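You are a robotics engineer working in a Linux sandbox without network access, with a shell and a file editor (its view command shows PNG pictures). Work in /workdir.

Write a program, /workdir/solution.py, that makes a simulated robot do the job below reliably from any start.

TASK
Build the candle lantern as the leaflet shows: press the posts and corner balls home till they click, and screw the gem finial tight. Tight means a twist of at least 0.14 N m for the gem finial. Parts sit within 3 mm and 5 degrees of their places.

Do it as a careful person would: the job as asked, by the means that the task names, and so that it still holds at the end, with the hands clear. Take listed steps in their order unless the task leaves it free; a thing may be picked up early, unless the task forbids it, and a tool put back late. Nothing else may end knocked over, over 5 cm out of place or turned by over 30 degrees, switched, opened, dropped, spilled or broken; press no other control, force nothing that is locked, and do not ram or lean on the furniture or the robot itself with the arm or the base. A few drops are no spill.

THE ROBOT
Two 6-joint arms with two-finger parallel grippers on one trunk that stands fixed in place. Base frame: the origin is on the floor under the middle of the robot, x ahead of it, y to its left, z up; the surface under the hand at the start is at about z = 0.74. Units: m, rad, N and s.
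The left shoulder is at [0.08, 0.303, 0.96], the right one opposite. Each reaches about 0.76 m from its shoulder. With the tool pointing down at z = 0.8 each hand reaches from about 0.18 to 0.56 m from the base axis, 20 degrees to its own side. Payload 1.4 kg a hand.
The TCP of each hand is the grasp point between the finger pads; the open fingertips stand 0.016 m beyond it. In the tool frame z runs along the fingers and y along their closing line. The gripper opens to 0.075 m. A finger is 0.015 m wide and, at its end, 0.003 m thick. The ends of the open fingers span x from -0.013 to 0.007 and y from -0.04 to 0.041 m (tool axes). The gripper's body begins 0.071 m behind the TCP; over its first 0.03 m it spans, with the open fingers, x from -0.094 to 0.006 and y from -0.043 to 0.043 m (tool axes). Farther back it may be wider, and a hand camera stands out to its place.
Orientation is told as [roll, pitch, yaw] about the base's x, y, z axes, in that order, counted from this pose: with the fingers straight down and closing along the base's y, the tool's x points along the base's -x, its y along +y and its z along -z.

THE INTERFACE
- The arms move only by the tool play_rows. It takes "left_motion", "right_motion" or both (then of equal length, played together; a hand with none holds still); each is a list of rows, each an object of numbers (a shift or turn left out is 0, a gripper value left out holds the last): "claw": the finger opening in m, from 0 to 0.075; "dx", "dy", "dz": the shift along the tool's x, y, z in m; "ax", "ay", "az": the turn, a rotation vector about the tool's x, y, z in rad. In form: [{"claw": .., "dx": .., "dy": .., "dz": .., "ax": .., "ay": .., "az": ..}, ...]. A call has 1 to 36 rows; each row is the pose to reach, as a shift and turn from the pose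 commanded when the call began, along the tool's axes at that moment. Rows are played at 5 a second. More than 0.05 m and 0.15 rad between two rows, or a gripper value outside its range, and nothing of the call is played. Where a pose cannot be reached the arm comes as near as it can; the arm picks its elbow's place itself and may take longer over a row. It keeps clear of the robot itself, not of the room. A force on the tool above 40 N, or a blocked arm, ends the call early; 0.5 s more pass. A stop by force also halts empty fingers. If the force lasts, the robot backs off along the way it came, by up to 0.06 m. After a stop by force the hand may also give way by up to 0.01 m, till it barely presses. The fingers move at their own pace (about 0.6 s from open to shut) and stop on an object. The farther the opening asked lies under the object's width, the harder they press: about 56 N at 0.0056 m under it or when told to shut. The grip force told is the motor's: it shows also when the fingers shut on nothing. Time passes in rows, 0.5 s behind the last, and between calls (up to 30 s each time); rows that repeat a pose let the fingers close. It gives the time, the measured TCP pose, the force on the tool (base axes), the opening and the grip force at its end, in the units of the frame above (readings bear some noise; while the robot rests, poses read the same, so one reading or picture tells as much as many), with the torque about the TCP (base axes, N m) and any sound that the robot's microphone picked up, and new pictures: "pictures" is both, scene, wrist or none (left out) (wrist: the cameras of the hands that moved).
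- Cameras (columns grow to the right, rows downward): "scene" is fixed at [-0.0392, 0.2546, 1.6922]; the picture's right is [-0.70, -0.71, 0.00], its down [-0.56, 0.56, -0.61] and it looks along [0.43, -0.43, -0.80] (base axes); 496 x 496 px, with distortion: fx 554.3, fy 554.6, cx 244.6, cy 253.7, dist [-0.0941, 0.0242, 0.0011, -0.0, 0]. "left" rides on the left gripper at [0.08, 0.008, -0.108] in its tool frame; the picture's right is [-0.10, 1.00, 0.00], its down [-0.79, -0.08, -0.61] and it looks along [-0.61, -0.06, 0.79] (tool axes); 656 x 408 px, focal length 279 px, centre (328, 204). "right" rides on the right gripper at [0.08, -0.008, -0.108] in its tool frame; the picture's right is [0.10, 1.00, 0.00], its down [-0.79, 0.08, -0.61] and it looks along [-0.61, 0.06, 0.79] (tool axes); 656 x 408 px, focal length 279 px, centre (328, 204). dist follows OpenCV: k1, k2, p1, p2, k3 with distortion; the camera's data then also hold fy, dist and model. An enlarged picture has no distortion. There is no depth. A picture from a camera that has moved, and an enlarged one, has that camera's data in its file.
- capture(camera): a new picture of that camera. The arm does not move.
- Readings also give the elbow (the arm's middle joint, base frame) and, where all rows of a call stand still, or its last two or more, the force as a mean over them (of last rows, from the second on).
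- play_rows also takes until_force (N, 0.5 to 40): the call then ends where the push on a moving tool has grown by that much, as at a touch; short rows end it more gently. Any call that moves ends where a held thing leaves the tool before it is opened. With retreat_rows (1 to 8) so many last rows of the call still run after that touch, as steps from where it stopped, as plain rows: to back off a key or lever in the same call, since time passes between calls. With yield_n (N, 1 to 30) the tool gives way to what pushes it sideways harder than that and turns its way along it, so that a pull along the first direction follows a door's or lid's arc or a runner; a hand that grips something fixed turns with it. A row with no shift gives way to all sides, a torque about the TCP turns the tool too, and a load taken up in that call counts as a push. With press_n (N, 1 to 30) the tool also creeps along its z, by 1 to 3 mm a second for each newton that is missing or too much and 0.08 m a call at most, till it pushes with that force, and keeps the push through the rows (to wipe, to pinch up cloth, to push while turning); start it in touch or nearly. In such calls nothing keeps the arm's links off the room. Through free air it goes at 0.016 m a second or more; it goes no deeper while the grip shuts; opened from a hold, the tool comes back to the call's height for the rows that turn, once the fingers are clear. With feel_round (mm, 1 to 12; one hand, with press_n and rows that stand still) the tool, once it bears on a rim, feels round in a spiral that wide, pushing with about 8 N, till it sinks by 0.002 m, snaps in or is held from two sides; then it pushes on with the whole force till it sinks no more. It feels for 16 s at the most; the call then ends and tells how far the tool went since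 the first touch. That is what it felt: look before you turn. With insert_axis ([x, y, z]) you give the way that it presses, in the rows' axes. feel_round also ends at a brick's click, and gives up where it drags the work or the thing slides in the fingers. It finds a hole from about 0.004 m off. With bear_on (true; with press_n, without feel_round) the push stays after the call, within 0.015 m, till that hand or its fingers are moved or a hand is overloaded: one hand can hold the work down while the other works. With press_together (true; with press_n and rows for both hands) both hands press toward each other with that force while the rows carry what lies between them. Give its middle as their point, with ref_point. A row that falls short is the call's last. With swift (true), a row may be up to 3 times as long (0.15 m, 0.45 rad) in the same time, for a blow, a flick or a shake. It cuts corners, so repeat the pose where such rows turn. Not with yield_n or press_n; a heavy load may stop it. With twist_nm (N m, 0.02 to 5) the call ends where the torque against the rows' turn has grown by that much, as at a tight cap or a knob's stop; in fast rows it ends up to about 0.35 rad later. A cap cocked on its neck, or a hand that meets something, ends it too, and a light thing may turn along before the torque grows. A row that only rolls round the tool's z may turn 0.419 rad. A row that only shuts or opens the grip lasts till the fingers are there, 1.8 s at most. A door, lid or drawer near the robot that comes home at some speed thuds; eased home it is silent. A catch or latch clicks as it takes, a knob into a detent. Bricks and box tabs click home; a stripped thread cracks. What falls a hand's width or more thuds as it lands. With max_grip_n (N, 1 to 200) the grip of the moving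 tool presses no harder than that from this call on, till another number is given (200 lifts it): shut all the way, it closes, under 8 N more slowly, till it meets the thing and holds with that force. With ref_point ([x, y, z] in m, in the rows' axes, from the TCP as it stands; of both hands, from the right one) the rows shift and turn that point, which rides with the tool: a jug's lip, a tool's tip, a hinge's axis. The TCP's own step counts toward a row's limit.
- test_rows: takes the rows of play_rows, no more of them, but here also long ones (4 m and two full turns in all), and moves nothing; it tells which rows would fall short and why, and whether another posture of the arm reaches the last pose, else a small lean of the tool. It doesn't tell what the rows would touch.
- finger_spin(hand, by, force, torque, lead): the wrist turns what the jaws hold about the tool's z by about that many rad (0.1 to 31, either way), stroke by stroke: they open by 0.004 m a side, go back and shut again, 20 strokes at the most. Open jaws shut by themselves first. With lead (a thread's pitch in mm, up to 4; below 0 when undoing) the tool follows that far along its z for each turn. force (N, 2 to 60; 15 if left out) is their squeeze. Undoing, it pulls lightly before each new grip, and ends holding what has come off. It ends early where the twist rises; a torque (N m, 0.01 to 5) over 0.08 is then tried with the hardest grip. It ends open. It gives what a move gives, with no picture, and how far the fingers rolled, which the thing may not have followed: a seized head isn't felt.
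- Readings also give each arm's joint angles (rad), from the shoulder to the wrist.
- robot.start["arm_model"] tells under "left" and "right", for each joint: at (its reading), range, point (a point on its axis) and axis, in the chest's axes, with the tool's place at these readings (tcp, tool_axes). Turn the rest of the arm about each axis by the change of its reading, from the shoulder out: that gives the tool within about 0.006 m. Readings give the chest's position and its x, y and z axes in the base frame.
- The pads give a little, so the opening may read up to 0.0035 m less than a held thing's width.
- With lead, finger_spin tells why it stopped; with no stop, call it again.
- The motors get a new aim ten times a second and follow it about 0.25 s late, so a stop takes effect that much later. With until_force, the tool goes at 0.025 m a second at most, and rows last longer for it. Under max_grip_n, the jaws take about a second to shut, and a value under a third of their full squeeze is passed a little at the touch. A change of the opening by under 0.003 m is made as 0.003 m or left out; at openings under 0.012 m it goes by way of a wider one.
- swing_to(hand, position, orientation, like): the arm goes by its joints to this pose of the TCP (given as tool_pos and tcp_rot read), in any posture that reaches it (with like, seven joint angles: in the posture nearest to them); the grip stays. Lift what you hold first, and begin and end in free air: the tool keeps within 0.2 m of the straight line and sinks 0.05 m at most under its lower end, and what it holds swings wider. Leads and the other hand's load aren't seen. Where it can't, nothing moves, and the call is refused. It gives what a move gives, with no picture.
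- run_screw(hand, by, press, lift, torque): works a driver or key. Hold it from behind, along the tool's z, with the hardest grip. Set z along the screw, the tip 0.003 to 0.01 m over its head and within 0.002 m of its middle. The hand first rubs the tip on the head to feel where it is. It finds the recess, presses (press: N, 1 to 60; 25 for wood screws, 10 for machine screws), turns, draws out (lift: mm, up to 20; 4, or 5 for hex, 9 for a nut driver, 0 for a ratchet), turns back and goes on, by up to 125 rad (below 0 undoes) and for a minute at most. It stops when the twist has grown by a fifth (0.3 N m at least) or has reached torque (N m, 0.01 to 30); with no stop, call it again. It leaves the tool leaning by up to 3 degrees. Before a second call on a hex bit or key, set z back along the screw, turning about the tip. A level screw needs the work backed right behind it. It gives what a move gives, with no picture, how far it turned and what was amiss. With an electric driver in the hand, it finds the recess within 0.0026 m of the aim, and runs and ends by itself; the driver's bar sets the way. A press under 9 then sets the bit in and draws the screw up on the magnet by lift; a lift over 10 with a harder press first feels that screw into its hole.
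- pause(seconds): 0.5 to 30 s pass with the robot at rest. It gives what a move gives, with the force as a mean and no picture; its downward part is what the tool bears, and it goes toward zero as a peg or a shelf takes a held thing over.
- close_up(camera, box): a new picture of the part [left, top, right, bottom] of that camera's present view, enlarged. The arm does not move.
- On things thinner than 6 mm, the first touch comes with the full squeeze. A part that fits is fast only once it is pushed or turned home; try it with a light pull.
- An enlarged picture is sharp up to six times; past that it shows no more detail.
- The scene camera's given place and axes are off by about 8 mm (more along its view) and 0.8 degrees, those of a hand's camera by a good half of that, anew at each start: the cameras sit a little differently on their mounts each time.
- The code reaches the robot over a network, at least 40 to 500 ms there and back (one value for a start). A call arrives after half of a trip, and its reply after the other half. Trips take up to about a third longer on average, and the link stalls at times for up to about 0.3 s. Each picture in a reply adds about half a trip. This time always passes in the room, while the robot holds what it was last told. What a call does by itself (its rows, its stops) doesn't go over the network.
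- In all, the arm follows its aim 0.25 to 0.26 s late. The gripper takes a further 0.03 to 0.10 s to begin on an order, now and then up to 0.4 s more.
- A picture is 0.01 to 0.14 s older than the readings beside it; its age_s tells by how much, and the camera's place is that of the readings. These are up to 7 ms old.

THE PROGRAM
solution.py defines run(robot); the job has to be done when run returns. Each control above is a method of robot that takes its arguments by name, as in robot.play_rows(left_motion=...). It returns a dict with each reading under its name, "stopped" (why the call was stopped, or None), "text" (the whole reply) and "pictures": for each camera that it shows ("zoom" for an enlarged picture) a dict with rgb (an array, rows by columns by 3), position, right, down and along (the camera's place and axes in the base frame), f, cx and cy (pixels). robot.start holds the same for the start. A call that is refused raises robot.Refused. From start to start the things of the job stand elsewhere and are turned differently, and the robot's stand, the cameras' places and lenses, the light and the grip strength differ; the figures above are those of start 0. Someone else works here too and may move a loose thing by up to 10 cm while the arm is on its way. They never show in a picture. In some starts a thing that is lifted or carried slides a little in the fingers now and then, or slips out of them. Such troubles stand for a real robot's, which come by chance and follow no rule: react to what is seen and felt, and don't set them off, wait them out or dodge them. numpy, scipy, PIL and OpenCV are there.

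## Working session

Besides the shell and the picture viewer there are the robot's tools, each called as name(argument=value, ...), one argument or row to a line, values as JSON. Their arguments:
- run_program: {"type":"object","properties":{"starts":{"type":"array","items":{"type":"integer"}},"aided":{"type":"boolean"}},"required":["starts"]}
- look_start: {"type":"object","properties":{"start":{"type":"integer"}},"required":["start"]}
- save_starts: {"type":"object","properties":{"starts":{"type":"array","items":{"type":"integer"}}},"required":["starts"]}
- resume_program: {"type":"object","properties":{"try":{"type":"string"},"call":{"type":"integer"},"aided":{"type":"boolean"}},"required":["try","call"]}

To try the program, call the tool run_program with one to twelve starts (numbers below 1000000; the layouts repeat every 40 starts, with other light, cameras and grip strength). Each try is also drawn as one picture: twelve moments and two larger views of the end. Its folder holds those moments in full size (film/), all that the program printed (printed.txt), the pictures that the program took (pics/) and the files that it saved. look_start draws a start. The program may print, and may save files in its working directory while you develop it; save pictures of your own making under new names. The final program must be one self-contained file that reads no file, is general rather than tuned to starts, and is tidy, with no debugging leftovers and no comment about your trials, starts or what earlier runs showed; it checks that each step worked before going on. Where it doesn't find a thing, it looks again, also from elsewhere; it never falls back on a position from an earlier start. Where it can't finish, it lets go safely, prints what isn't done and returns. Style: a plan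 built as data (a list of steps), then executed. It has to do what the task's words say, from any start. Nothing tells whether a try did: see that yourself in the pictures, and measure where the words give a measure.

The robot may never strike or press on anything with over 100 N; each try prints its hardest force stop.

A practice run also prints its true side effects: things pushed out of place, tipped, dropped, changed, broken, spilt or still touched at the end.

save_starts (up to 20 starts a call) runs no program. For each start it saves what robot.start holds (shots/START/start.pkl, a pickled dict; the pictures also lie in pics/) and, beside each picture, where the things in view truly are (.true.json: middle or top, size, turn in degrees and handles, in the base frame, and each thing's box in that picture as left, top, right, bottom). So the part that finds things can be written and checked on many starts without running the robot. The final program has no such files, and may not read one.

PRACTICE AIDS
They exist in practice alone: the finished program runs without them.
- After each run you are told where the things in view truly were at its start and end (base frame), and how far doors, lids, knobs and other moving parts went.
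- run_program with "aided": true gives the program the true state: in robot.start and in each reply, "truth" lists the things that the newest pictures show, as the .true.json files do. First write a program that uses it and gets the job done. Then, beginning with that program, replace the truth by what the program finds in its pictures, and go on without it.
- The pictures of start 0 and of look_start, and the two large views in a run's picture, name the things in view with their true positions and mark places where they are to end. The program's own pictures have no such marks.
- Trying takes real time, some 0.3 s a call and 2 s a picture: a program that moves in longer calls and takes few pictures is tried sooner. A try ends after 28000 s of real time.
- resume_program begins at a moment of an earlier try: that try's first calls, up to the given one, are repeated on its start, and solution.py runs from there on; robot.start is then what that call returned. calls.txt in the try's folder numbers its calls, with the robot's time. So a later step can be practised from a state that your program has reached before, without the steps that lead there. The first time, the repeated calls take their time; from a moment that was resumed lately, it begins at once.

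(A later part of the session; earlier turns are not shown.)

```bash
cd /workdir; cat src/d_vision.py src/e_kin.py src/f_belief.py
```

```text
# ---------------------------------------------------------------------------
# Pictures and the fitting of shapes to them
# ---------------------------------------------------------------------------

DIRECTIONS = 12
GLARE = 238


class Lens:
    """A camera's pinhole data and its place as the robot reads it."""

    def __init__(self, data):
        self.height, self.width = np.shape(data["rgb"])[:2]
        self.f, self.centre = float(data["f"]), np.float32([data["cx"], data["cy"]]) - 0.5
        axes = np.array([data["right"], data["down"], data["along"]]).T
        self.read_pose = pose(data["position"], Rotation.from_matrix(axes).as_matrix())

    def project(self, points):
        return points[..., :2] / np.maximum(points[..., 2:], 1e-3) * self.f + self.centre

    def rays(self, pixels):
        flat = (np.asarray(pixels, float) - self.centre) / self.f
        return unit(np.concatenate([flat, np.ones(flat.shape[:-1] + (1,))], -1))

    def shows(self, points, border=3):
        u, v = np.moveaxis(self.project(points), -1, 0)
        return ((points[..., 2] > 0.03) & (u > border) & (v > border)
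                & (u < self.width - 1 - border) & (v < self.height - 1 - border))


class Picture(Lens):
    """One picture with the edge maps derived from it."""

    def __init__(self, data, level=160.0):
        super().__init__(data)
        self.level = level
        self.rgb = np.asarray(data["rgb"], np.float32)
        self.soft = cv2.GaussianBlur(self.rgb, (0, 0), 0.8)
        wide = cv2.GaussianBlur(self.rgb, (0, 0), 1.2)
        self.slopes = [cv2.Sobel(wide, cv2.CV_32F, 1 - k, k) / 8 for k in (0, 1)]
        steepness = np.sqrt((self.slopes[0] ** 2 + self.slopes[1] ** 2).mean(2))
        self.floor = float(np.clip(2.2 * np.median(steepness), 1.5, 4.0))
        self.maps = {}

    def sample(self, pixels):
        pixels = np.asarray(pixels, np.float32)
        return cv2.remap(self.soft, pixels.reshape(len(pixels), -1, 2), None, cv2.INTER_LINEAR,
                         borderMode=cv2.BORDER_REPLICATE).reshape(pixels.shape[:-1] + (3,))

    def share(self, tint, pixels):
        """The share of the pixels (last axis but one) that have this tint."""
        if tint not in self.maps:
            red, _, blue = np.moveaxis(self.soft, 2, 0)
            warmth, light = (red - blue) / (red + blue + 10), self.soft.mean(2) / self.level
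            self.maps[tint] = (warmth > tint[0]) & (warmth < tint[1]) & (light > tint[2]) & (light < tint[3])
        u, v = np.moveaxis(np.rint(pixels).astype(np.int32), -1, 0)
        inside = (u >= 0) & (v >= 0) & (u < self.width) & (v < self.height)
        return (self.maps[tint].take(v * self.width + u, mode="clip") & inside).sum(-1) / np.maximum(inside.sum(-1), 1)

    def edge_maps(self, slack):
        """Per direction, how well an edge within about slack pixels stands out from its surroundings."""
        if 0 not in self.maps:
            xx, yy, xy = ((a * b).mean(2) for a, b in ((self.slopes[0],) * 2, (self.slopes[1],) * 2, self.slopes))
            root = np.sqrt((xx - yy) ** 2 + 4 * xy ** 2)
            strength = root / (root + self.floor ** 2)
            angle = np.arctan2(2 * xy, xx - yy)
            self.maps[0] = np.array([strength * np.maximum(np.cos(angle - 2 * math.pi * k / DIRECTIONS), 0) ** 4
                                     for k in range(DIRECTIONS)], np.float32)
        if slack not in self.maps:
            disc = cv2.getStructuringElement(cv2.MORPH_ELLIPSE, (2 * (slack // 2) + 1,) * 2)
            near = [cv2.GaussianBlur(cv2.dilate(m, disc), (0, 0), 0.5 * slack) for m in self.maps[0]]
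            self.maps[slack] = np.array([m - 0.5 * cv2.blur(m, (8 * slack + 15,) * 2) for m in near])
        return self.maps[slack]

    def edge_score(self, slack, pixels, directions):
        u, v = np.rint(pixels[..., 0]).astype(np.int32), np.rint(pixels[..., 1]).astype(np.int32)
        inside = (u >= 0) & (v >= 0) & (u < self.width) & (v < self.height)
        index = (directions * self.height + v) * self.width + u
        return self.edge_maps(slack).take(index, mode="clip") * inside


def direction_bins(normals):
    return np.rint(np.arctan2(normals[..., 1], normals[..., 0]) * DIRECTIONS / math.pi).astype(np.int32) % DIRECTIONS


class Outline:
    """The edges of a shape at pose T that a camera can see, as they would lie in a picture."""

    def __init__(self, picture, camera, shape, T, screens=(), limit=500):
        self.picture = picture
        eye, to_camera = camera[:3, 3], inv(camera)
        own_eye = moved(inv(T), eye)
        points, tangents, weights, dark = shape.edges(own_eye)
        self.whole = weights.sum()
        keep = np.flatnonzero(picture.shows(moved(to_camera @ T, points), 5))
        keep = keep[~shape.hides(own_eye, points[keep])]
        for screen, place, margin in screens:
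            keep = keep[~screen.hides(moved(inv(place), eye), moved(inv(place) @ T, points[keep]), margin)]
        self.seen = weights[keep].sum()
        everywhere = picture.project(moved(to_camera @ T, points[keep])).astype(np.float32)
        if len(keep) > limit:
            keep = keep[np.linspace(0, len(keep) - 1, limit).astype(int)]
        self.points, self.weights, self.dark = points[keep], weights[keep], dark[keep]
        world = moved(T, self.points)
        c = moved(to_camera, world)
        self.pixels = picture.project(c)
        lens = np.zeros((len(c), 2, 3))
        lens[:, 0, 0] = lens[:, 1, 1] = 1
        lens[:, :, 2] = -c[:, :2] / c[:, 2:]
        self.scale = picture.f / c[:, 2]
        lens = lens * self.scale[:, None, None] @ to_camera[:3, :3]
        self.flow = np.concatenate([lens, np.cross((world - T[:3, 3])[:, None], lens)], 2)
        along = np.einsum("nij,nj->ni", lens, tangents[keep] @ T[:3, :3].T)
        self.weights = self.weights * np.clip(1.5 * np.linalg.norm(along, axis=1) / self.scale, 0, 1)
        self.along = unit(along)
        self.normals = self.along[:, ::-1] * [1, -1]
        self.jacobian = np.einsum("ni,nij->nj", self.normals, self.flow)
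        aside, ahead = (np.abs(np.float32(way) @ everywhere.T - np.float32((way * self.pixels).sum(1))[:, None])
                        for way in (self.normals, self.along))
        crowded = ((aside > 0.6) & (aside < 3) & (ahead < 0.5 * shape.spacing * MM * self.scale[:, None])).any(1)
        self.weights = self.weights * np.where(crowded, 0.25, 1)

    def candidates(self, reach):
        """Offsets and strengths of the picture's edges on a line across each point, and whether glare hides them."""
        steps = np.arange(-reach - 2, reach + 3.0)
        pixels = (self.pixels[:, None, None] + steps[:, None, None] * self.normals[:, None, None]
                  + np.array([-2.0, 0, 2])[:, None] * self.along[:, None, None])
        colours = self.picture.sample(pixels)
        across = (colours[:, 2:] - colours[:, :-2]).mean(2) / 2
        lengthwise = (colours[:, 1:-1, 2] - colours[:, 1:-1, 0]) / 4
        steep = np.sqrt((across ** 2).mean(2))
        left, mid, right = steep[:, :-2], steep[:, 1:-1], steep[:, 2:]
        offsets = steps[2:-2] + np.clip(0.5 * (left - right) / np.minimum(left - 2 * mid + right, -1e-6), -0.5, 0.5)
        strength = mid ** 2 / (mid ** 2 + self.picture.floor ** 2 + 6 * (lengthwise[:, 1:-1] ** 2).mean(2))
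        wrong_side = self.dark[:, None] * across[:, 1:-1].sum(2) > 0
        strength = strength * ((mid > left) & (mid >= right)) * np.where(wrong_side, 0.15, 1)
        glare = colours[:, np.abs(steps) < 4].min((1, 2, 3)) > GLARE
        return offsets, strength * (0.6 + 0.4 * mid / (mid.max(1, keepdims=True) + 1e-6)), glare


class Fit:
    """A fitted pose; info is what the pictures alone tell about it, around the point T nudged by pull."""

    def __init__(self, T, info=None, pull=None, support=0.0, seen=0.0, length=0.0, surprise=0.0):
        self.T, self.info, self.pull, self.support, self.seen, self.length = T, info, pull, support, seen, length
        self.score = support - 0.004 * surprise
        self.evidence = length * (self.score - 0.4)


def rough_steps(outlines, cov, wanted):
    """The few most promising steps from the outlines' pose, by a coarse-to-fine random search."""
    flow = np.concatenate([o.flow for o in outlines])
    values, vectors = np.linalg.eigh(cov)
    root = vectors * np.sqrt(np.maximum(values, 0))
    _, travel, axes = np.linalg.svd((flow @ root).reshape(-1, 6) / math.sqrt(len(flow)), full_matrices=False)
    root = root @ axes.T
    slack = 2
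    while np.prod(np.maximum(2.2 * travel / slack, 1)) > 3000:
        slack *= 2
    rng = np.random.default_rng(0)
    cells = np.prod(np.maximum(2.2 * travel / slack, 1))
    draws = rng.normal(size=(int(200 + 3 * cells), 6)) * np.where(travel > slack / 3, 1.25, 0)
    draws[0] = 0
    while True:
        score = 0
        for o in outlines:
            shifts = (draws @ (o.flow @ root).reshape(-1, 6).T).astype(np.float32).reshape(len(draws), -1, 2)
            score = score + o.picture.edge_score(slack, o.pixels + shifts, direction_bins(o.normals)) @ o.weights
        score = score / sum(o.weights.sum() for o in outlines) - 0.004 * (draws ** 2).sum(1)
        draws, best = draws[np.argsort(-score)], []
        while len(draws) and len(best) < (wanted if slack == 1 else 12):
            best.append(draws[0])
            draws = draws[np.linalg.norm((draws - draws[0]) * travel, axis=1) > max(2.5, slack)]
        if slack == 1:
            return [root @ z for z in best]
        jitter = rng.normal(size=(150, 1, 6)) * np.minimum(0.45 * slack / np.maximum(travel, 1e-9), 0.8)
        jitter[0] = 0
        draws, slack = (np.array(best) + jitter).reshape(-1, 6), slack // 2


def refine(pictures, camera, shape, start, prior, cov, screens):
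    """Pulls the shape's edges onto the pictures' edges, from a start within a few pixels."""
    T, stiffness = start, np.linalg.inv(cov)
    for widths in ((2.0, 1.6, 1.3, 1.0), (1.0, 0.8, 0.8, 0.8)):
        outlines = [o for o in (Outline(p, camera, shape, T, screens) for p in pictures) if len(o.points) > 3]
        if not outlines:
            return Fit(T)
        offsets, strength, glare = (np.concatenate(part) for part in zip(*(o.candidates(6) for o in outlines)))
        jacobian, weights, scale = (np.concatenate([getattr(o, name) for o in outlines])
                                    for name in ("jacobian", "weights", "scale"))
        variance = (0.4 ** 2 + (0.08 * MM * scale) ** 2) * max(4, weights.sum() / 30)
        step, away = np.zeros(6), gap(T, prior)
        for width in widths:
            misfit = offsets - (jacobian @ step)[:, None]
            match = strength * np.exp(-0.5 * misfit ** 2 / (width ** 2 + (0.1 * MM * scale[:, None]) ** 2))
            share = match / (match.sum(1, keepdims=True) + 0.15)
            trust = weights * share.sum(1) / variance
            target = (share * offsets).sum(1) / np.maximum(share.sum(1), 1e-9)
            info, pull = jacobian.T * trust @ jacobian, jacobian.T @ (trust * target)
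            step = np.linalg.solve(info + stiffness, pull - stiffness @ away)
        T = nudged(T, step)
    telling = weights * np.where(glare, 0.2, 1)
    length, away = sum(o.seen for o in outlines), gap(T, prior)
    return Fit(T, info, pull - info @ step, telling @ match.max(1) / telling.sum(), min(1.0, length / outlines[0].whole),
               length * telling.sum() / weights.sum(), away @ stiffness @ away)


def fit_shape(pictures, camera, shape, T, cov, screens=(), tries=3):
    """The pose near T (covariance cov) at which the shape explains the pictures best."""
    outlines = [o for o in (Outline(p, camera, shape, T, screens, 200) for p in pictures) if len(o.points) > 3]
    if not outlines:
        return Fit(T)
    fits = [refine(pictures, camera, shape, nudged(T, step), T, cov, screens)
            for step in rough_steps(outlines, cov, tries)]
    return max(fits, key=lambda fit: max(fit.evidence, fit.score - 0.4))


def sightings(picture, camera, kind, rests, allowed):
    """(score, pose) of the best places on the table at which the picture shows such a thing, for each way to lie."""
    eye, axes = camera[:3, 3], camera[:3, :3]
    size = kind.radius * picture.f / (1.15 * (eye[2] - TABLE))
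    slack = int(np.clip(2 ** round(math.log2(size / 9)), 1, 8))
    floor = TABLE + (0 if kind in FLAT else MAT / 2)
    pixels = np.mgrid[0:picture.width:slack, 0:picture.height:slack].reshape(2, -1).T
    rays, tiles = picture.rays(pixels) @ axes.T, np.floor(pixels / (0.4 * picture.f)) @ [1, 100]
    found = []
    for number, rest in enumerate(rests):
        spots = eye + rays * (floor + moved(rest, kind.middle)[2] - eye[2]) / np.minimum(rays[:, 2:], -0.05)
        usable = allowed(spots)
        for tile in np.unique(tiles[usable]):
            here = spots[usable & (tiles == tile)]
            shifts = np.float32((here - here.mean(0)) @ axes)[:, None]
            for yaw in kind.yaws(rest, 1.3 * slack / min(size, 90)):
                T = pose(here.mean(0), (yawed(yaw) @ rest)[:3, :3]) @ pose(-kind.middle)
                score = placings(picture, inv(camera) @ T, kind, shifts, slack)
                for _ in range(3):
                    best = score.argmax()
                    found.append((score[best], number, pose(here[best] - here.mean(0)) @ T))
                    score[np.linalg.norm(here - here[best], axis=1) < 0.7 * kind.radius] = 0
    kept = []
    for score, number, T in sorted(found, key=lambda entry: -entry[0])[:300]:
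        middle = moved(T, kind.middle)
        if score > 0 and all(number != n or np.linalg.norm(middle - m) > 0.7 * kind.radius for _, _, n, m in kept):
            kept.append((score, T, number, middle))
    return [entry[:2] for entry in kept]


def placings(picture, view, kind, shifts, slack):
    """How well edges and colour match a thing at this pose in the camera's frame, for each of the shifts."""
    core, score = np.float32(moved(view, kind.core)), np.zeros(len(shifts))
    likely = picture.share(kind.tint, picture.project(core[::4] + shifts)) > 0.3
    if likely.any():
        eye = inv(view)[:3, 3]
        points, tangents, weights, _ = kind.shape.edges(eye)
        marks = np.searchsorted(np.cumsum(weights), (np.arange(60) + 0.5) / 60 * weights.sum())
        marks = marks[~kind.shape.hides(eye, points[marks])]
        seen = np.float32(moved(view, points[marks]))
        along = picture.project(seen + MM * tangents[marks] @ view[:3, :3].T) - picture.project(seen)
        edges = picture.edge_score(slack, picture.project(seen + shifts[likely]), direction_bins(along[:, ::-1] * [1, -1]))
        colour = picture.share(kind.tint, picture.project(core + shifts[likely]))
        score[likely] = (edges.mean(1) + 0.1) * np.minimum(1.25 * colour, 1)
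    return score


def aimed(T, way):
    """T, swung the shortest way till its z lies along way."""
    return pose(T[:3, 3], Rotation.align_vectors([way], [T[:3, 2]])[0].as_matrix() @ T[:3, :3])


def ball_attitudes(picture, camera, T):
    """The two likeliest poses of a ball at T that turn its hole towards the camera, if any do."""
    view = inv(camera) @ T
    steps = np.arange(3000) + 0.5
    ways = np.c_[np.cos(2.4 * steps), np.sin(2.4 * steps), 1 - steps / 1500]
    ways[:, :2] *= np.sqrt(1 - ways[:, 2:] ** 2)
    ways = ways[ways @ unit(view[:3, 3]) < -0.25]
    first = unit(np.cross(ways, (0.6, 0.8, 0)))
    angles = np.linspace(0, 2 * math.pi, 20, endpoint=False)[:, None, None]
    ring = (np.cos(angles) * first + np.sin(angles) * np.cross(ways, first)).transpose(1, 0, 2)
    hole, lip, flat, rim = (picture.project(view[:3, 3] + (8 * ways[:, None] + radius * ring) * MM)
                            for radius in (2, 3.7, 6.2, 8.26))
    slack = 4 if picture.f / view[2, 3] > 3 / MM else 2
    edges = sum(picture.edge_score(slack, circle, direction_bins(
        (np.roll(circle, 1, 1) - np.roll(circle, -1, 1))[..., ::-1] * [1, -1])).mean(1) for circle in (lip, rim)) / 2
    inside, around = (picture.sample(circle).mean(2) for circle in (hole, flat))
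    contrast = np.abs(around.mean(1) - inside.mean(1)) / (around.mean(1) + inside.mean(1) + 10)
    score, found = edges + np.minimum(contrast, 0.25) - around.std(1) / around.mean(1), []
    while len(found) < 2 and score.max() > 0.35:
        way = ways[score.argmax()]
        found.append(aimed(T, -camera[:3, :3] @ way))
        score[ways @ way > 0.97] = 0
    return found


def ball_profiles(picture, camera, T):
    """Poses of a ball at T whose flat, seen edge-on, would explain a straight stretch in its outline."""
    centre = moved(inv(camera), T[:3, 3])
    ways = np.array([turn(unit(centre) * k * 5 * DEG) @ unit(np.cross(centre, Y)) for k in range(72)])[:, None]
    offsets = np.linspace(-5, 5, 7)[:, None]
    line = centre + offsets * np.cross(unit(centre), ways) * MM
    arc = picture.project(line + np.sqrt(11.5 ** 2 - offsets ** 2) * ways * MM)
    rounded = picture.edge_score(2, arc, direction_bins(arc - picture.project(centre))).mean(1)
    depths = np.arange(8, 10.1, 0.25)[:, None, None, None]
    straight = picture.edge_score(2, picture.project(line + depths * ways * MM), direction_bins(ways)).mean(2)
    depth, way = np.unravel_index((straight - rounded).argmax(), straight.shape)
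    lean = math.asin(depths[depth].item() / 11.5) - math.asin(8 / 11.5)
    holes = [math.cos(lean) * ways[way, 0] + side * math.sin(lean) * unit(centre) for side in (1, -1)]
    return [aimed(T, -camera[:3, :3] @ hole) for hole in holes if straight[depth, way] > rounded[way] + 0.42]


def unsure(ball):
    """Whether it is still open which way the hole of a ball points."""
    if not ball.parent:
        return True
    across = ball.pose()[:3, :2]
    return np.trace(across.T @ ball.belief.relation(ball, ball.parent)[1][3:, 3:] @ across) > (4 * DEG) ** 2


def hole_score(picture, camera, holed, blank):
    """How well the edges of a ball's hole show, less the unevenness of the flat around it."""
    ring = np.array([(r * math.cos(a), r * math.sin(a), -8) for r in (5.2, 6.2, 7.2) for a in np.arange(24) * 15 * DEG])
    flat = picture.sample(picture.project(moved(inv(camera) @ holed.T, ring * MM))).mean(1)
    gain = (holed.support * holed.length - blank.support * blank.length) / max(holed.length - blank.length, 20)
    return gain - 1.5 * min(flat.std() / flat.mean(), 0.15)


def fit_part(picture, camera, body, T, cov, screens, tries=3):
    """As fit_shape; but the thing may also lie at an echo of that pose, and a ball may have its hole anywhere else."""
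    fit = blank = fit_shape([picture], camera, body.shape, T, cov, screens, tries)
    if body.kind and not isinstance(body.parent, Arm) and fit.support < (0.5 if body.kind.deep else 0.8):
        echoes = [fit_shape([picture], camera, body.shape, fit.T @ echo, spread(3 * MM, 0.7 * DEG), screens, 2)
                  for echo in body.kind.echoes]
        fit = max([fit] + [echo for echo in echoes if echo.support > fit.support + 0.1], key=lambda entry: entry.evidence)
    if body.kind is not BALL or fit.seen < 0.3:
        return fit
    sight, options = unit(camera[:3, 3] - T[:3, 3]), []
    if sight @ T[:3, 2] < -0.2:
        blank = fit_shape([picture], camera, body.shape, aimed(T, UP if sight[2] > 0.4 else sight), cov, screens, tries)
        hidden = fit.length < blank.length + 20
        options.append((0.25 if hidden else hole_score(picture, camera, fit, blank) + 0.12, fit))
    for there in ball_attitudes(picture, camera, max(fit, blank, key=lambda entry: entry.evidence).T):
        holed = fit_shape([picture], camera, body.shape, there, spread(0.5 * MM, 4 * DEG), screens, 1)
        options.append((hole_score(picture, camera, holed, blank), holed))
    fit = max(options + [(0.24, blank)], key=lambda option: option[0])[1]
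    if fit is not blank or blank.support < 0.5 or not unsure(body):
        return fit
    cuts = [fit_shape([picture], camera, body.shape, there, spread(0.4 * MM, 4 * DEG), screens, 1)
            for there in ball_profiles(picture, camera, blank.T)]
    if cuts: log("CUTS", blank.support, [cut.support for cut in cuts])  #dev
    return max([cut for cut in cuts if cut.support > blank.support + 0.11] or [blank], key=lambda entry: entry.evidence)


# ---------------------------------------------------------------------------
# Kinematics
# ---------------------------------------------------------------------------

class Chain:
    """One arm's geometry. Joints: swing, shoulder, elbow, wrist pitch, wrist side, roll."""

    def __init__(self, model, chest):
        used = [k for k, axis in enumerate(model["axis"]) if any(axis)]
        at, limits = np.array(model["at"])[used], np.array(model["range"])[used]
        base, shoulder, elbow, wrist, side, _ = np.array(model["point"])[used] + chest
        axes, reach = np.array(model["tool_axes"]), np.array(model["tcp"]) + chest - wrist
        pitch_axis, side_axis = np.array(model["axis"])[used][[3, 4]]
        link = unit(np.cross(pitch_axis, side_axis))
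        link *= np.sign(link @ (side - wrist))
        self.base = np.r_[base[:2], shoulder[2]]
        self.offset = np.linalg.norm((shoulder - base)[:2])
        self.upper, self.fore = np.linalg.norm(elbow - shoulder), np.linalg.norm(wrist - elbow)
        self.link = link @ (side - wrist)
        self.hand = axes @ (reach - self.link * link) * [1, 0, 1]
        self.crook = at[2] - math.acos(unit(elbow - shoulder) @ unit(wrist - elbow))
        half = np.diff(limits, axis=1)[:, 0] / 2
        swings = np.sort(np.sign(self.base[1]) * np.array([-1.42, 2.5]))    # inwards, the trunk is in the way
        self.low = np.r_[swings[0], limits[1, 0], self.crook, -half[3:]]
        self.high = np.r_[swings[1], limits[1:3, 1], half[3:]]

    def frames(self, q):
        """Joint points (..., 6, 3), joint axes (..., 6, 3) and the tool pose (..., 4, 4)."""
        q = np.asarray(q, float)[..., None]
        swing, shoulder, elbow, pitch, side, roll = np.moveaxis(q, -2, 0)
        out = np.concatenate([np.cos(swing), np.sin(swing), 0 * swing], -1)
        across = np.cross(UP, out)

        def way(angle):
            return np.sin(angle) * out + np.cos(angle) * UP

        total = shoulder + elbow + pitch
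        points = [self.base + 0 * out, self.base + self.offset * out]
        for length, angle in ((self.upper, shoulder), (self.fore, shoulder + elbow - self.crook), (self.link, total)):
            points.append(points[-1] + length * way(angle))
        back = way(total + math.pi / 2)
        z = np.cos(side) * way(total) - np.sin(side) * across
        x = np.cos(roll) * back + np.sin(roll) * np.cross(z, back)
        T = np.zeros(q.shape[:-2] + (4, 4))
        T[..., :3, :] = np.stack([x, np.cross(z, x), z, points[-1] + self.hand[0] * x + self.hand[2] * z], -1)
        T[..., 3, 3] = 1
        return np.stack(points + points[-1:], -2), np.stack([UP + 0 * out, across, across, across, back, z], -2), T

    def tool(self, q):
        return self.frames(q)[2]

    def jacobian(self, q):
        points, axes, T = self.frames(q)
        return np.vstack([np.cross(axes, T[:3, 3] - points).T, axes.T])

    def solve(self, T):
        """Joint angles for tool poses, and the room (rad) to the nearest limit; below 0 is out of reach."""
        x, z = T[..., :3, 0], T[..., :3, 2]
        hub = T[..., :3, 3] - self.hand[0] * x - self.hand[2] * z - self.base
        swing = np.arctan2(hub[..., 1], hub[..., 0])
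        out = np.stack([np.cos(swing), np.sin(swing), 0 * swing], -1)
        side = -np.arcsin(np.clip((z * np.cross(UP, out)).sum(-1), -1, 1))
        total = np.arctan2((z * out).sum(-1), z[..., 2]) % (2 * math.pi)
        back = np.cos(total)[..., None] * out - np.sin(total)[..., None] * UP
        roll = np.arctan2((x * np.cross(z, back)).sum(-1), (x * back).sum(-1))
        far = np.hypot(hub[..., 0], hub[..., 1]) - self.offset - self.link * np.sin(total)
        high = hub[..., 2] - self.link * np.cos(total)
        cosine = (far ** 2 + high ** 2 - self.upper ** 2 - self.fore ** 2) / (2 * self.upper * self.fore)
        bend = np.arccos(np.clip(cosine, -1, 1))
        shoulder = np.arctan2(far, high) - np.arctan2(self.fore * np.sin(bend), self.upper + self.fore * np.cos(bend))
        q = np.stack([swing, shoulder, bend + self.crook, total - shoulder - bend - self.crook, side, roll], -1)
        room = np.minimum(q - self.low, self.high - q)
        room[..., 2] = np.minimum(0.8 * (1 - cosine), self.high[2] - q[..., 2])
        return q, room.min(-1)


def read_pose(reply, hand):
    return pose(reply[hand + "_tool_pos"], Rotation.from_euler("xyz", reply[hand + "_tcp_rot"]).as_matrix() @ FINGERS_DOWN)


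# ---------------------------------------------------------------------------
# What is known: one Gaussian over the arms' errors and the poses of all bodies
# ---------------------------------------------------------------------------

def carry(A, B):
    """Maps a step of pose A to the step of a pose B that is fixed to it."""
    M = np.eye(6)
    M[:3, 3:] = -cross_matrix(B[:3, 3] - A[:3, 3])
    return M


def both(T):
    """Turns a step from the axes of T into the outer axes."""
    return np.kron(np.eye(2), T[:3, :3])


class Belief:
    """Also serves as the room's frame, the parent of all that stands by itself."""
    kind = None

    def __init__(self):
        self.cov, self.owners = np.zeros((0, 0)), []

    def pose(self):
        return np.eye(4)

    def jacobian(self):
        return np.zeros((6, len(self.cov)))

    def add(self, owner, cov):
        self.owners.append(owner)
        self.cov = block_diag(self.cov, cov)
        return slice(len(self.cov) - len(cov), len(self.cov))

    def restate(self, slot, rows, noise):
        """Makes a slot's errors a linear function of the present ones, plus noise."""
        mixed = rows @ self.cov
        self.cov[slot], self.cov[:, slot] = mixed, mixed.T
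        self.cov[slot, slot] = mixed @ rows.T + noise

    def update(self, H, info, pull):
        shared = self.cov @ H.T
        gain = shared @ np.linalg.inv(np.eye(len(H)) + info @ H @ shared)
        self.cov = self.cov - gain @ info @ shared.T
        self.cov = (self.cov + self.cov.T) / 2
        step = gain @ pull
        for owner in self.owners:
            owner.absorb(step[owner.slot])

    def relation(self, body, frame):
        """The Jacobian and covariance of a body's pose as seen from another frame (room axes)."""
        H = body.jacobian() - carry(frame.pose(), body.pose()) @ frame.jacobian()
        return H, H @ self.cov @ H.T


class Body:
    """A rigid thing at pose T in its parent: the room, a hand or another body."""

    def __init__(self, belief, kind=None, name=""):
        self.belief, self.kind, self.name = belief, kind, name
        self.parent, self.T, self.play = None, np.eye(4), None
        self.slot = belief.add(self, np.zeros((6, 6)))

    @property
    def shape(self):
        return self.kind.shape

    def pose(self):
        return self.parent.pose() @ self.T

    def line(self):
        """The body and all those that it rests in."""
        return [self] + (self.parent.line() if isinstance(self.parent, Body) else [])

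    def root(self):
        return self.line()[-1]

    def jacobian(self):
        outer = self.parent.pose()
        J = carry(outer, outer @ self.T) @ self.parent.jacobian()
        J[:, self.slot] += both(outer)
        return J

    def absorb(self, step):
        self.T = nudged(self.T, step)

    def put(self, parent, T, cov, play=None):
        """Starts afresh at T in the parent; play is how far it may shift there unnoticed."""
        self.parent, self.T, self.play = parent, T, cov if play is None else play
        self.belief.restate(self.slot, self.belief.jacobian(), cov)

    def loosen(self, cov):
        self.belief.cov[self.slot, self.slot] += cov

    def expect(self, frame, T, deviations):
        """Takes it as measured that the body is at T in a frame, within deviations along T's own axes."""
        there = frame.pose() @ T
        info = both(there) @ np.diag(np.asarray(deviations, float) ** -2) @ both(there).T
        self.belief.update(self.belief.relation(self, frame)[0], info, info @ gap(there, self.pose()))
```

```bash
cd /workdir; cat src/h_room.py src/j_grasps.py
```

```text
# ---------------------------------------------------------------------------
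# Clearance and paths
# ---------------------------------------------------------------------------

CELL = 2.5 * MM
GRID_CORNER, GRID_SIZE = np.array([-0.15, -0.95]), np.array([420, 760])
MARGINS = np.array([0, 1, 2, 4, 6, 8, 12, 18, 24])
STAND = Shape().solid(box_corners((-80, 152), (-442, 442), (806, 862)))     # the platform that bears the arms
UNDER_STAND = Shape().solid(box_corners((-80, 120), (-410, 410), (740, 862)))
NEVER = 1e6


@functools.lru_cache(maxsize=None)
def hand_spheres(opening):
    """Spheres (x, y, z, radius) in the tool frame that cover the hand at an opening in whole mm."""
    spheres = []
    for z in (16, 13, 10, 7, 3, -3, -11, -20, -28, -35, -48):
        back, inner, outer = (np.interp(-z, -FINGER[:, 0], FINGER[:, k]) for k in (1, 2, 3))
        for x in np.linspace(back, 7, min(7, 2 + int((7 - back) / 12))):
            faces = (inner, outer) if x in (back, 7) else (outer,)
            spheres += [(x, side * (opening / 2 + y), z, 0) for side in (1, -1) for y in faces]
    half = max(46, opening / 2 + 24) - 14
    spheres += [(x, y, -68, 18) for x in np.linspace(-82, -8, 4) for y in np.linspace(-half, half, 4)]
    spheres += [(-52, 0, -100, 40), (-44, 0, -135, 34), (-44, 0, -170, 36), (-44, 0, -200, 36)]
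    spheres += [(0, 0, -130, 10), (25, 0, -125, 10), (50, 0, -120, 10), (84, 0, -112, 24)]
    return np.array(spheres) * MM


@functools.lru_cache(maxsize=None)
def skin(kind):
    """Points on a part's outside."""
    corners = kind.corners[ConvexHull(kind.corners).vertices]
    points = np.array([a + (b - a) * k / 6 for a, b in itertools.combinations(corners, 2) for k in range(1, 6)])
    points = points[np.abs(kind.shape.distance(points)) < MM]
    return np.vstack([corners, points[np.unique(np.round(points / (16 * MM)), axis=0, return_index=True)[1]]])


class Room:
    """Height maps of the given (shape, pose) pairs on the table, widened by each of the margins. other is the
    second arm, whose limbs count as nearer by the factor wariness; shunned are (chain, tool pose) pairs that have not
    worked; leeway is added to every clearance."""

    def __init__(self, things, other=None, shunned=()):
        self.other, self.shunned, self.leeway, self.wariness = other, shunned, 0, 2.4
        heights = np.full(GRID_SIZE, TABLE, np.float32)
        for shape, T in things + [(UNDER_STAND, np.eye(4))]:
            for planes, corners in zip(shape.solids, shape.corners):
                self.paint(heights, planes @ inv(T), moved(T, corners))
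        maps = [heights]
        for grow in np.diff(MARGINS):
            maps.append(cv2.dilate(maps[-1], cv2.getStructuringElement(cv2.MORPH_ELLIPSE, (2 * grow + 1,) * 2)))
        self.maps = np.stack(maps, -1).reshape(-1, len(maps))

    @staticmethod
    def paint(heights, planes, corners):
        low, high = (np.clip((bound[:2] - GRID_CORNER) / CELL + pad, 0, GRID_SIZE).astype(int)
                     for bound, pad in ((corners.min(0), -1), (corners.max(0), 3)))
        cells = np.stack(np.mgrid[low[0]:high[0], low[1]:high[1]], -1) * CELL + GRID_CORNER
        rise = np.where(np.abs(planes[:, 2]) < 1e-4, 1e-4, planes[:, 2])
        bounds = -(cells @ planes[:, :2].T + planes[:, 3] - 0.4 * CELL * np.linalg.norm(planes[:, :2], axis=1)) / rise
        top = np.where(rise > 0, bounds, corners[:, 2].max()).min(-1)
        bottom = np.where(rise < 0, bounds, corners[:, 2].min()).max(-1)
        patch = heights[low[0]:high[0], low[1]:high[1]]
        patch[:] = np.maximum(patch, np.where(top >= bottom, top, 0))

    def heights(self, points):
        cells = np.clip(np.rint((points[..., :2] - GRID_CORNER) / CELL), 0, GRID_SIZE - 1).astype(np.int32)
        return self.maps[cells[..., 0] * GRID_SIZE[1] + cells[..., 1]]

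    def clearance(self, chain, q, spheres):
        """The least distance of the arm, with these spheres in its tool frame, to anything, at each posture."""
        joints, _, T = chain.frames(q)
        limbs = joints[:, 3:4] + (joints[:, 2:3] - joints[:, 3:4]) * np.array([0, 0.2, 0.4, 0.6])[:, None]
        points = np.concatenate([spheres[:, :3] @ T[:, :3, :3].transpose(0, 2, 1) + T[:, None, :3, 3], limbs], 1)
        radii = np.r_[spheres[:, 3], [38 * MM] * 4]
        free = np.minimum(points[..., 2:].astype(np.float32) - self.heights(points), (MARGINS + 0.4) * CELL).max(-1)
        low, high = STAND.corners[0][[0, -1]]
        near = points[..., 0] < high[0] + 0.08
        free[near] = np.minimum(free[near], np.linalg.norm(points[near] - points[near].clip(low, high), axis=1) - 11 * MM)
        bulky, upper = np.flatnonzero(spheres[:, 3]), unit(joints[:, 2:3] - joints[:, 1:2])
        out = points[:, bulky] - joints[:, 1:2]
        aside = out - upper * np.clip((out * upper).sum(-1, keepdims=True), 0, chain.upper)
        free[:, bulky] = np.min([free[:, bulky], np.linalg.norm(aside, axis=-1) - 42 * MM,
                                 np.linalg.norm(points[:, bulky] - chain.base, axis=-1) - 60 * MM], axis=0)
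        free -= radii
        if self.other:
            shape, place, limbs = self.other
            near = np.linalg.norm(T[:, :3, 3] - place[:3, 3], axis=1) < 0.55
            there = points[near].reshape(-1, 3)
            to_hand, to_limbs = (apart.reshape(-1, len(radii)) - radii for apart in (
                shape.distance(moved(inv(place), there)), np.linalg.norm(there[:, None] - limbs, axis=-1).min(1) - 42 * MM))
            free[near] = np.min([free[near], to_hand, to_limbs / self.wariness], axis=0)
        return free.min(1) + self.leeway

    def costs(self, chain, tools, spheres, lifts=(), least=0.3 * MM):
        """How awkward each tool pose is, if it must also be reached when shifted by each of the lifts."""
        shape, tools = tools.shape[:-2], tools.reshape(-1, 4, 4)
        q, room = chain.solve(tools)
        for lift in lifts:
            room = np.minimum(room, chain.solve(lift(tools))[1] + 0.035)
        costs = np.full(len(tools), NEVER)
        reached = np.flatnonzero((room > 0.07) & (tools[:, 2, 3] - 0.12 * tools[:, 2, 2] > TABLE + 0.05))
        for batch in np.array_split(reached, 1 + len(reached) // 500):
            if len(batch):
                free = self.clearance(chain, q[batch], spheres)
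                costs[batch] = np.where(free > least, 4 * MM / (np.abs(free) + MM) + 0.02 / room[batch] ** 2
                                        + 0.1 * q[batch, 4] ** 2, NEVER)
        return (costs + sum(3 * likeness(tools, T) for owner, T in self.shunned if owner is chain)).reshape(shape)

    def blind(self, eyes, targets):
        """Whether something stands in the view from each eye to its target."""
        points = eyes[..., None, :] + (targets - eyes)[..., None, :] * np.linspace(0.1, 0.7, 10)[:, None]
        return (self.heights(points)[..., 1] > points[..., 2]).any(-1)

    def risk(self, chain, a, b, spheres, ends):
        """What it costs that the joint motion from a to b comes near things. The ends of the whole way are given as
        (tool position, clearance): close to them, less is asked."""
        q = np.linspace(a, b, 3 + int(np.abs(b - a).max() / 0.025))
        at, free = chain.tool(q)[:, :3, 3], self.clearance(chain, q, spheres)
        wanted, needed = (np.minimum(most, np.min([there + slope * np.linalg.norm(at - end, axis=1) for end, there in ends],
                                                  axis=0) - 1.5 * MM) for slope, most in ((0.2, 19 * MM), (0.01, 6 * MM)))
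        return NEVER if (free < needed).any() else 200 * max(0, (wanted - free).max())

    def path(self, chain, start, goal, spheres, rng):
        """Postures that lead from start to goal, found on a small road map whose edges are checked on demand."""
        nodes = np.array([start, goal])
        tools = chain.tool(nodes)
        ends = list(zip(tools[:, :3, 3], self.clearance(chain, nodes, spheres)))
        if not self.risk(chain, start, goal, spheres, ends):
            return [goal]
        for T, q in zip(tools, nodes):
            inward = unit((chain.base - T[:3, 3]) * [1, 1, 0])
            above = [raised(T, h) for h in (0.02, 0.04, 0.07, 0.1, 0.14, 0.18, 0.23)]
            above += [backed(d)(T) for d in (0.015, 0.04, 0.08)]
            above += [nudged(T, np.r_[UP * rng.uniform(0.02, 0.3) + inward * rng.uniform(-0.07, 0.15) + rng.normal(0, 0.025, 3),
                                      np.cross(UP, inward) * rng.uniform(0, 0.5)]) for _ in range(24)]
            above += [nudged(backed(0.03)(T), rng.normal(0, [0.035] * 3 + [0.1] * 3)) for _ in range(8)]
            postures, room = chain.solve(np.array(above))
            nodes = np.vstack([nodes, postures[room > 0.03], [[q[0], 0.1, 1.3, 1.1, 0, 0], [q[0], 0.1, 1.4, 1.3, 0, q[5]]]])
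        nodes = np.vstack([nodes[:2], nodes[2:][self.clearance(chain, nodes[2:], spheres) > 0]])
        at = chain.tool(nodes)[:, :3, 3]
        lengths = np.linalg.norm(at[:, None] - at, axis=-1) + 0.15 * np.linalg.norm(nodes[:, None] - nodes, axis=-1) + 0.04
        checked = np.eye(len(nodes), dtype=bool)
        while True:
            usable = lengths if checked.sum() < len(nodes) + 400 else np.where(checked, lengths, NEVER)
            distance, before = dijkstra(usable, indices=0, return_predecessors=True)
            if distance[1] > NEVER / 2:
                return None
            route = [1]
            while route[0]:
                route.insert(0, before[route[0]])
            edge = next((edge for edge in zip(route, route[1:]) if not checked[edge]), None)
            if edge is None:
                return list(nodes[route[1:]])
            lengths[edge] += self.risk(chain, *nodes[list(edge)], spheres, ends)
            checked[edge] = True


# ---------------------------------------------------------------------------
# Choosing grasps
# ---------------------------------------------------------------------------

GAPE = 13 * MM          # the fingers open this much wider than a part to take it
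SLACK = 7 * MM          # and this much to let it go
HOVER = 18 * MM         # a part is brought this high over the mouth of its seat
SPARE = 4 * MM          # and a grasp is chosen so that it could be brought this much higher
HAND_OVER = 6.0         # what passing a part to the other hand costs
REGRASP = 4.0           # what standing it on the table to take it anew costs
FIRST_TURN = 40 * DEG
TIPS = 6 * MM           # the opening at which the fingertips press on a part
FINGERTIP = np.array([-0.5, 0, 15.7]) * MM


def standoff(kind, grasp):
    """How far back from a grasp the fingers are well clear of the part."""
    return float(np.clip(FINGER[0, 0] * MM - moved(inv(grasp), kind.corners)[:, 2].min() + 18 * MM, 35 * MM, 70 * MM))


def cheapest(costs, count, limit):
    """The indices, axis by axis, of at most so many of the least costs under the limit."""
    return np.unravel_index(np.argsort(costs, axis=None)[:min(count, (costs < limit).sum())], costs.shape)


def steepness(tools):
    return (np.arccos(np.clip(-tools[..., 2, 2], -1, 1)) / 0.65) ** 2


def spheres_at(opening):
    return hand_spheres(round(min(opening, WIDEST) / MM))


def jaws(kind, gape):
    """Spheres for the hand, both while it holds a part and when it is opened by the gape."""
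    shut = spheres_at(kind.width - MM)
    return np.vstack([spheres_at(kind.width + gape), shut[shut[:, 2] > 0]])


@functools.lru_cache(maxsize=None)
def awkwardness(kind, slant=0):
    """The cost of each grasp by itself: only the fingers' pads may touch the part."""
    opening = round((kind.width + SLACK) / MM) + 3 * bool(slant)
    spheres = hand_spheres(opening)
    free = [min((kind.shape.distance(moved(grasp, spheres[:, :3])) - spheres[:, 3]).min(),
                hand_hull(opening).distance(moved(inv(grasp), skin(kind))).min())
            for grasp in kind.slanted(kind.grasps, slant)]
    return np.where(np.array(free) > 0.3 * MM, kind.awkward + bool(slant) + (slant / 4.5) ** 2, NEVER)


def crowding(kind, grasp, others):
    """The cost of a second hand at each of the other grasps while one holds the part; either may open and back off."""
    hull, facing = hand_hull(round(kind.width / MM - 1)), inv(grasp) @ others
    free = np.where(facing[:, 2, 2] < 0.4, 1.0, 0.0)
    for gape, back in ((-MM, 0), (GAPE, 0), (GAPE / 2, 0), (GAPE, 10 * MM)):
        spheres = (spheres_at(kind.width + gape) - (0, 0, back, 0)).astype(np.float32)
        for ways in (facing, np.linalg.inv(facing)):
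            clear = free > MM
            points = spheres[:, :3] @ ways[clear, :3, :3].transpose(0, 2, 1) + ways[clear, None, :3, 3]
            apart = hull.distance(points.reshape(-1, 3)).reshape(-1, len(spheres)) - spheres[:, 3]
            free[clear] = np.minimum(free[clear], apart.min(1))
    return np.where(free > MM, 14 * MM / (np.abs(free) + 0.5 * MM), NEVER)


@functools.lru_cache(maxsize=None)
def pair_costs(kind):
    """For each two grasps, the cost of passing the part from the first to the second."""
    usable = np.flatnonzero(awkwardness(kind) < NEVER)
    turns = kind.turns[::max(1, len(kind.turns) // 4)]
    costs = np.full((len(kind.grasps),) * 2, NEVER)
    for first in usable:
        seconds = usable[usable >= first]
        costs[first, seconds] = costs[seconds, first] = crowding(
            kind, kind.grasps[first], (turns[:, None] @ kind.grasps[seconds]).reshape(-1, 4, 4)).reshape(len(turns), -1).min(0)
    return costs + awkwardness(kind) + HAND_OVER


def pick_costs(room, arm, kind, place, gape=GAPE, slant=0):
    """By turn and grasp, in a room without the part."""
    tools = place @ kind.turns[:, None] @ kind.slanted(kind.grasps, slant)
    blind = room.blind((backed(0.03)(tools) @ arm.camera.T)[..., :3, 3], tools[..., :3, 3])
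    costs = room.costs(arm.chain, tools, jaws(kind, gape), [backed(0.05), lifted(0.035)])
    return costs + steepness(tools) + awkwardness(kind, slant) + 4 * blind


def place_costs(room, arm, kind, seats, grasps, entry=None):
    """By seat and grasp; the finial must also be turned a little at once, to take the thread."""
    tools, entry = raised(seats, kind.drop)[:, None] @ grasps, entry or kind.entry
    lifts = [lifted(entry + HOVER), backed(0.035)]
    if kind is FINIAL:
        lifts.append(lambda T: swivelled(-FIRST_TURN, seats[0, :3, 3]) @ T)
    blind = room.blind((lifts[0](tools) @ arm.camera.T)[..., :3, 3], raised(seats, entry)[:, None, :3, 3])
    return room.costs(arm.chain, tools, jaws(kind, SLACK), lifts) + steepness(tools) + 2 * blind


def stands(room, arms, front, kind, attitude):
    """A few poses on level, free ground, within easy reach, for a part that is turned like attitude."""
    T = pose(R=attitude[:3, :3]) @ pose(-kind.middle)
    points = moved(T, kind.corners)
    radius = np.linalg.norm(points[:, :2], axis=1).max()
    disc = np.array([turn(UP * 2.4 * k) @ X * radius * math.sqrt(k / 80) for k in range(81)])
    spots = TABLE_SPOTS[TABLE_SPOTS[:, 0] > max(front + radius + 0.03, 0.24)] * (1, 1, 0)
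    ground = room.heights(spots[:, None] + disc)
    spots[:, 2] = ground[:, 0, 0] - points[:, 2].min()
    level = (ground[..., 4].max(1) - ground[..., 0].min(1) < MM) & (ground[:, 0, 0] < TABLE + MAT + MM)
    costs = sum(((np.linalg.norm((spots - arm.chain.base)[:, :2], axis=1) - 0.32) / 0.12) ** 2 for arm in arms)
    costs, found = costs + 30 * (ground[..., -1].max(1) - ground[:, 0, 0]) + NEVER * ~level, []
    while len(found) < 4 and costs.min() < NEVER:
        found.append(pose(spots[costs.argmin()]) @ T)
        costs += NEVER * (np.linalg.norm(spots - spots[costs.argmin()], axis=1) < 0.07)
    return found


def pokes(room, arm, top):
    """Choices for pressing down on a point with the tips of the empty fingers."""
    ways = itertools.product(np.arange(24) * 15 * DEG, np.arange(-3, 4) * 10 * DEG)
    tools = np.array([tool_pose(top, yaw, tilt) @ pose(-FINGERTIP) for yaw, tilt in ways])
    costs = room.costs(arm.chain, raised(tools, 5 * MM), spheres_at(TIPS), [lifted(0.03)]) + 3 * steepness(tools)
    return [Choice(cost, arm, [raised(T, 0.03), T], None) for cost, T in zip(costs, tools)]


def strokes(room, arm, part):
    """Choices of a grasp from which a part can be turned clockwise, and of how far."""
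    kind, notch = part.kind, 15 * DEG
    grasps = np.array([yawed(-k * notch) for k in range(24)])[:, None] @ kind.grasps
    tools = part.pose() @ grasps
    costs = room.costs(arm.chain, tools, jaws(kind, GAPE), [backed(0.04)]) + steepness(tools) + awkwardness(kind)
    found = []
    for first, grasp in itertools.product(range(0, 24, 24 // kind.spins), range(len(kind.grasps))):
        way = np.roll(costs[:, grasp], -first)[:17]
        for count in range(2, np.argmax(np.r_[way, NEVER] >= NEVER)):
            poses = np.roll(tools[:, grasp], -first, axis=0)[:count + 1]
            found.append(Choice(way[:count + 1].mean() - 0.4 * count, arm, poses, (grasps[first, grasp], count * notch)))
    return found


def meetings(room, giver, taker, options, costs, rng):
    """Choices of a place in the air where the taker can come to one of the options."""
    part, count = giver.held, 8000
    places = np.tile(np.eye(4), (count, 1, 1))
    places[:, :3, :3] = Rotation.random(count, rng).as_matrix()
    places[:, :3, 3] = rng.uniform((0.24, -0.14, 0.93), (0.44, 0.14, 1.1), (count, 3))
    tools = places @ pose(-part.kind.pad)
    keep = (giver.chain.solve(tools)[1] > 0.15) & (tools[:, 2, 2] < 0.3)
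    places, best = tools[keep] @ part.T, np.argsort(costs)[:40]
    best = best[costs[best] < NEVER]
    reached = np.minimum(*(taker.chain.solve(way(places[:, None] @ options[best]))[1] for way in (backed(0), backed(0.045))))
    rough = np.where(reached > 0.12, costs[best] + 0.012 / np.maximum(reached, 0.1) ** 2 + 4 * places[:, 2:3, 3], NEVER)
    where, which = cheapest(rough, 400, NEVER)
    total = (costs[best[which]] + room.costs(giver.chain, places[where] @ inv(part.T), giver.spheres(), least=15 * MM)
             + room.costs(taker.chain, places[where] @ options[best[which]], spheres_at(part.kind.width + GAPE),
                          [backed(0.045)], 15 * MM))
    return [Choice(cost, giver, [places[at] @ inv(part.T)], options[best[k]]) for cost, at, k in zip(total, where, which)]


def lookouts(rooms, arm, points, facing, screens, rng):
    """Tool poses from which the arm's camera sees the points, if it can along facing and past the screens (shape,
    pose), the best first."""
    count, camera, middle = 6000, arm.camera, points.mean(0)
    spots = camera.lens.rays(rng.uniform((90, 70), (570, 320), (count, 2))) * rng.uniform(0.19, 0.36, (count, 1))
    tools = np.tile(np.eye(4), (count, 1, 1))
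    angles = rng.uniform((-0.9, -1.7, -3.2), (0.9, 1.7, 3.2), (count, 3))
    tools[:, :3, :3] = Rotation.from_euler("xyz", angles).as_matrix() @ FINGERS_DOWN
    tools[:, :3, 3] = middle - np.einsum("nij,nj->ni", tools[:, :3, :3], moved(camera.T, spots))
    tools = tools[(arm.chain.solve(tools)[1] > 0.15) & (np.minimum(tools, tools @ camera.T)[:, 0, 3] > 0.14)]
    eyes = (tools @ camera.T)[:, :3, 3]
    costs = (12 * (1 - camera.covers(tools, points).mean(1)) + 6 * (1 - np.abs(unit(eyes - middle) @ facing))
             + 8 * np.linalg.norm(eyes - middle, axis=1) + 6 * rooms[0].blind(eyes, middle))
    best = np.argsort(costs)[:150]
    costs = costs[best] + sum(room.costs(arm.chain, tools[best], spheres_at(14 * MM), least=19 * MM) for room in rooms) / 2
    for shape, place in screens:
        costs += [6 * shape.hides(moved(inv(place), eye), moved(inv(place), points)).mean() for eye in eyes[best]]
    log("LOOKOUTS", len(tools), np.sort(costs)[:4])
    return [tools[best[k]] for k in np.argsort(costs)[:6] if costs[k] < 14]
```

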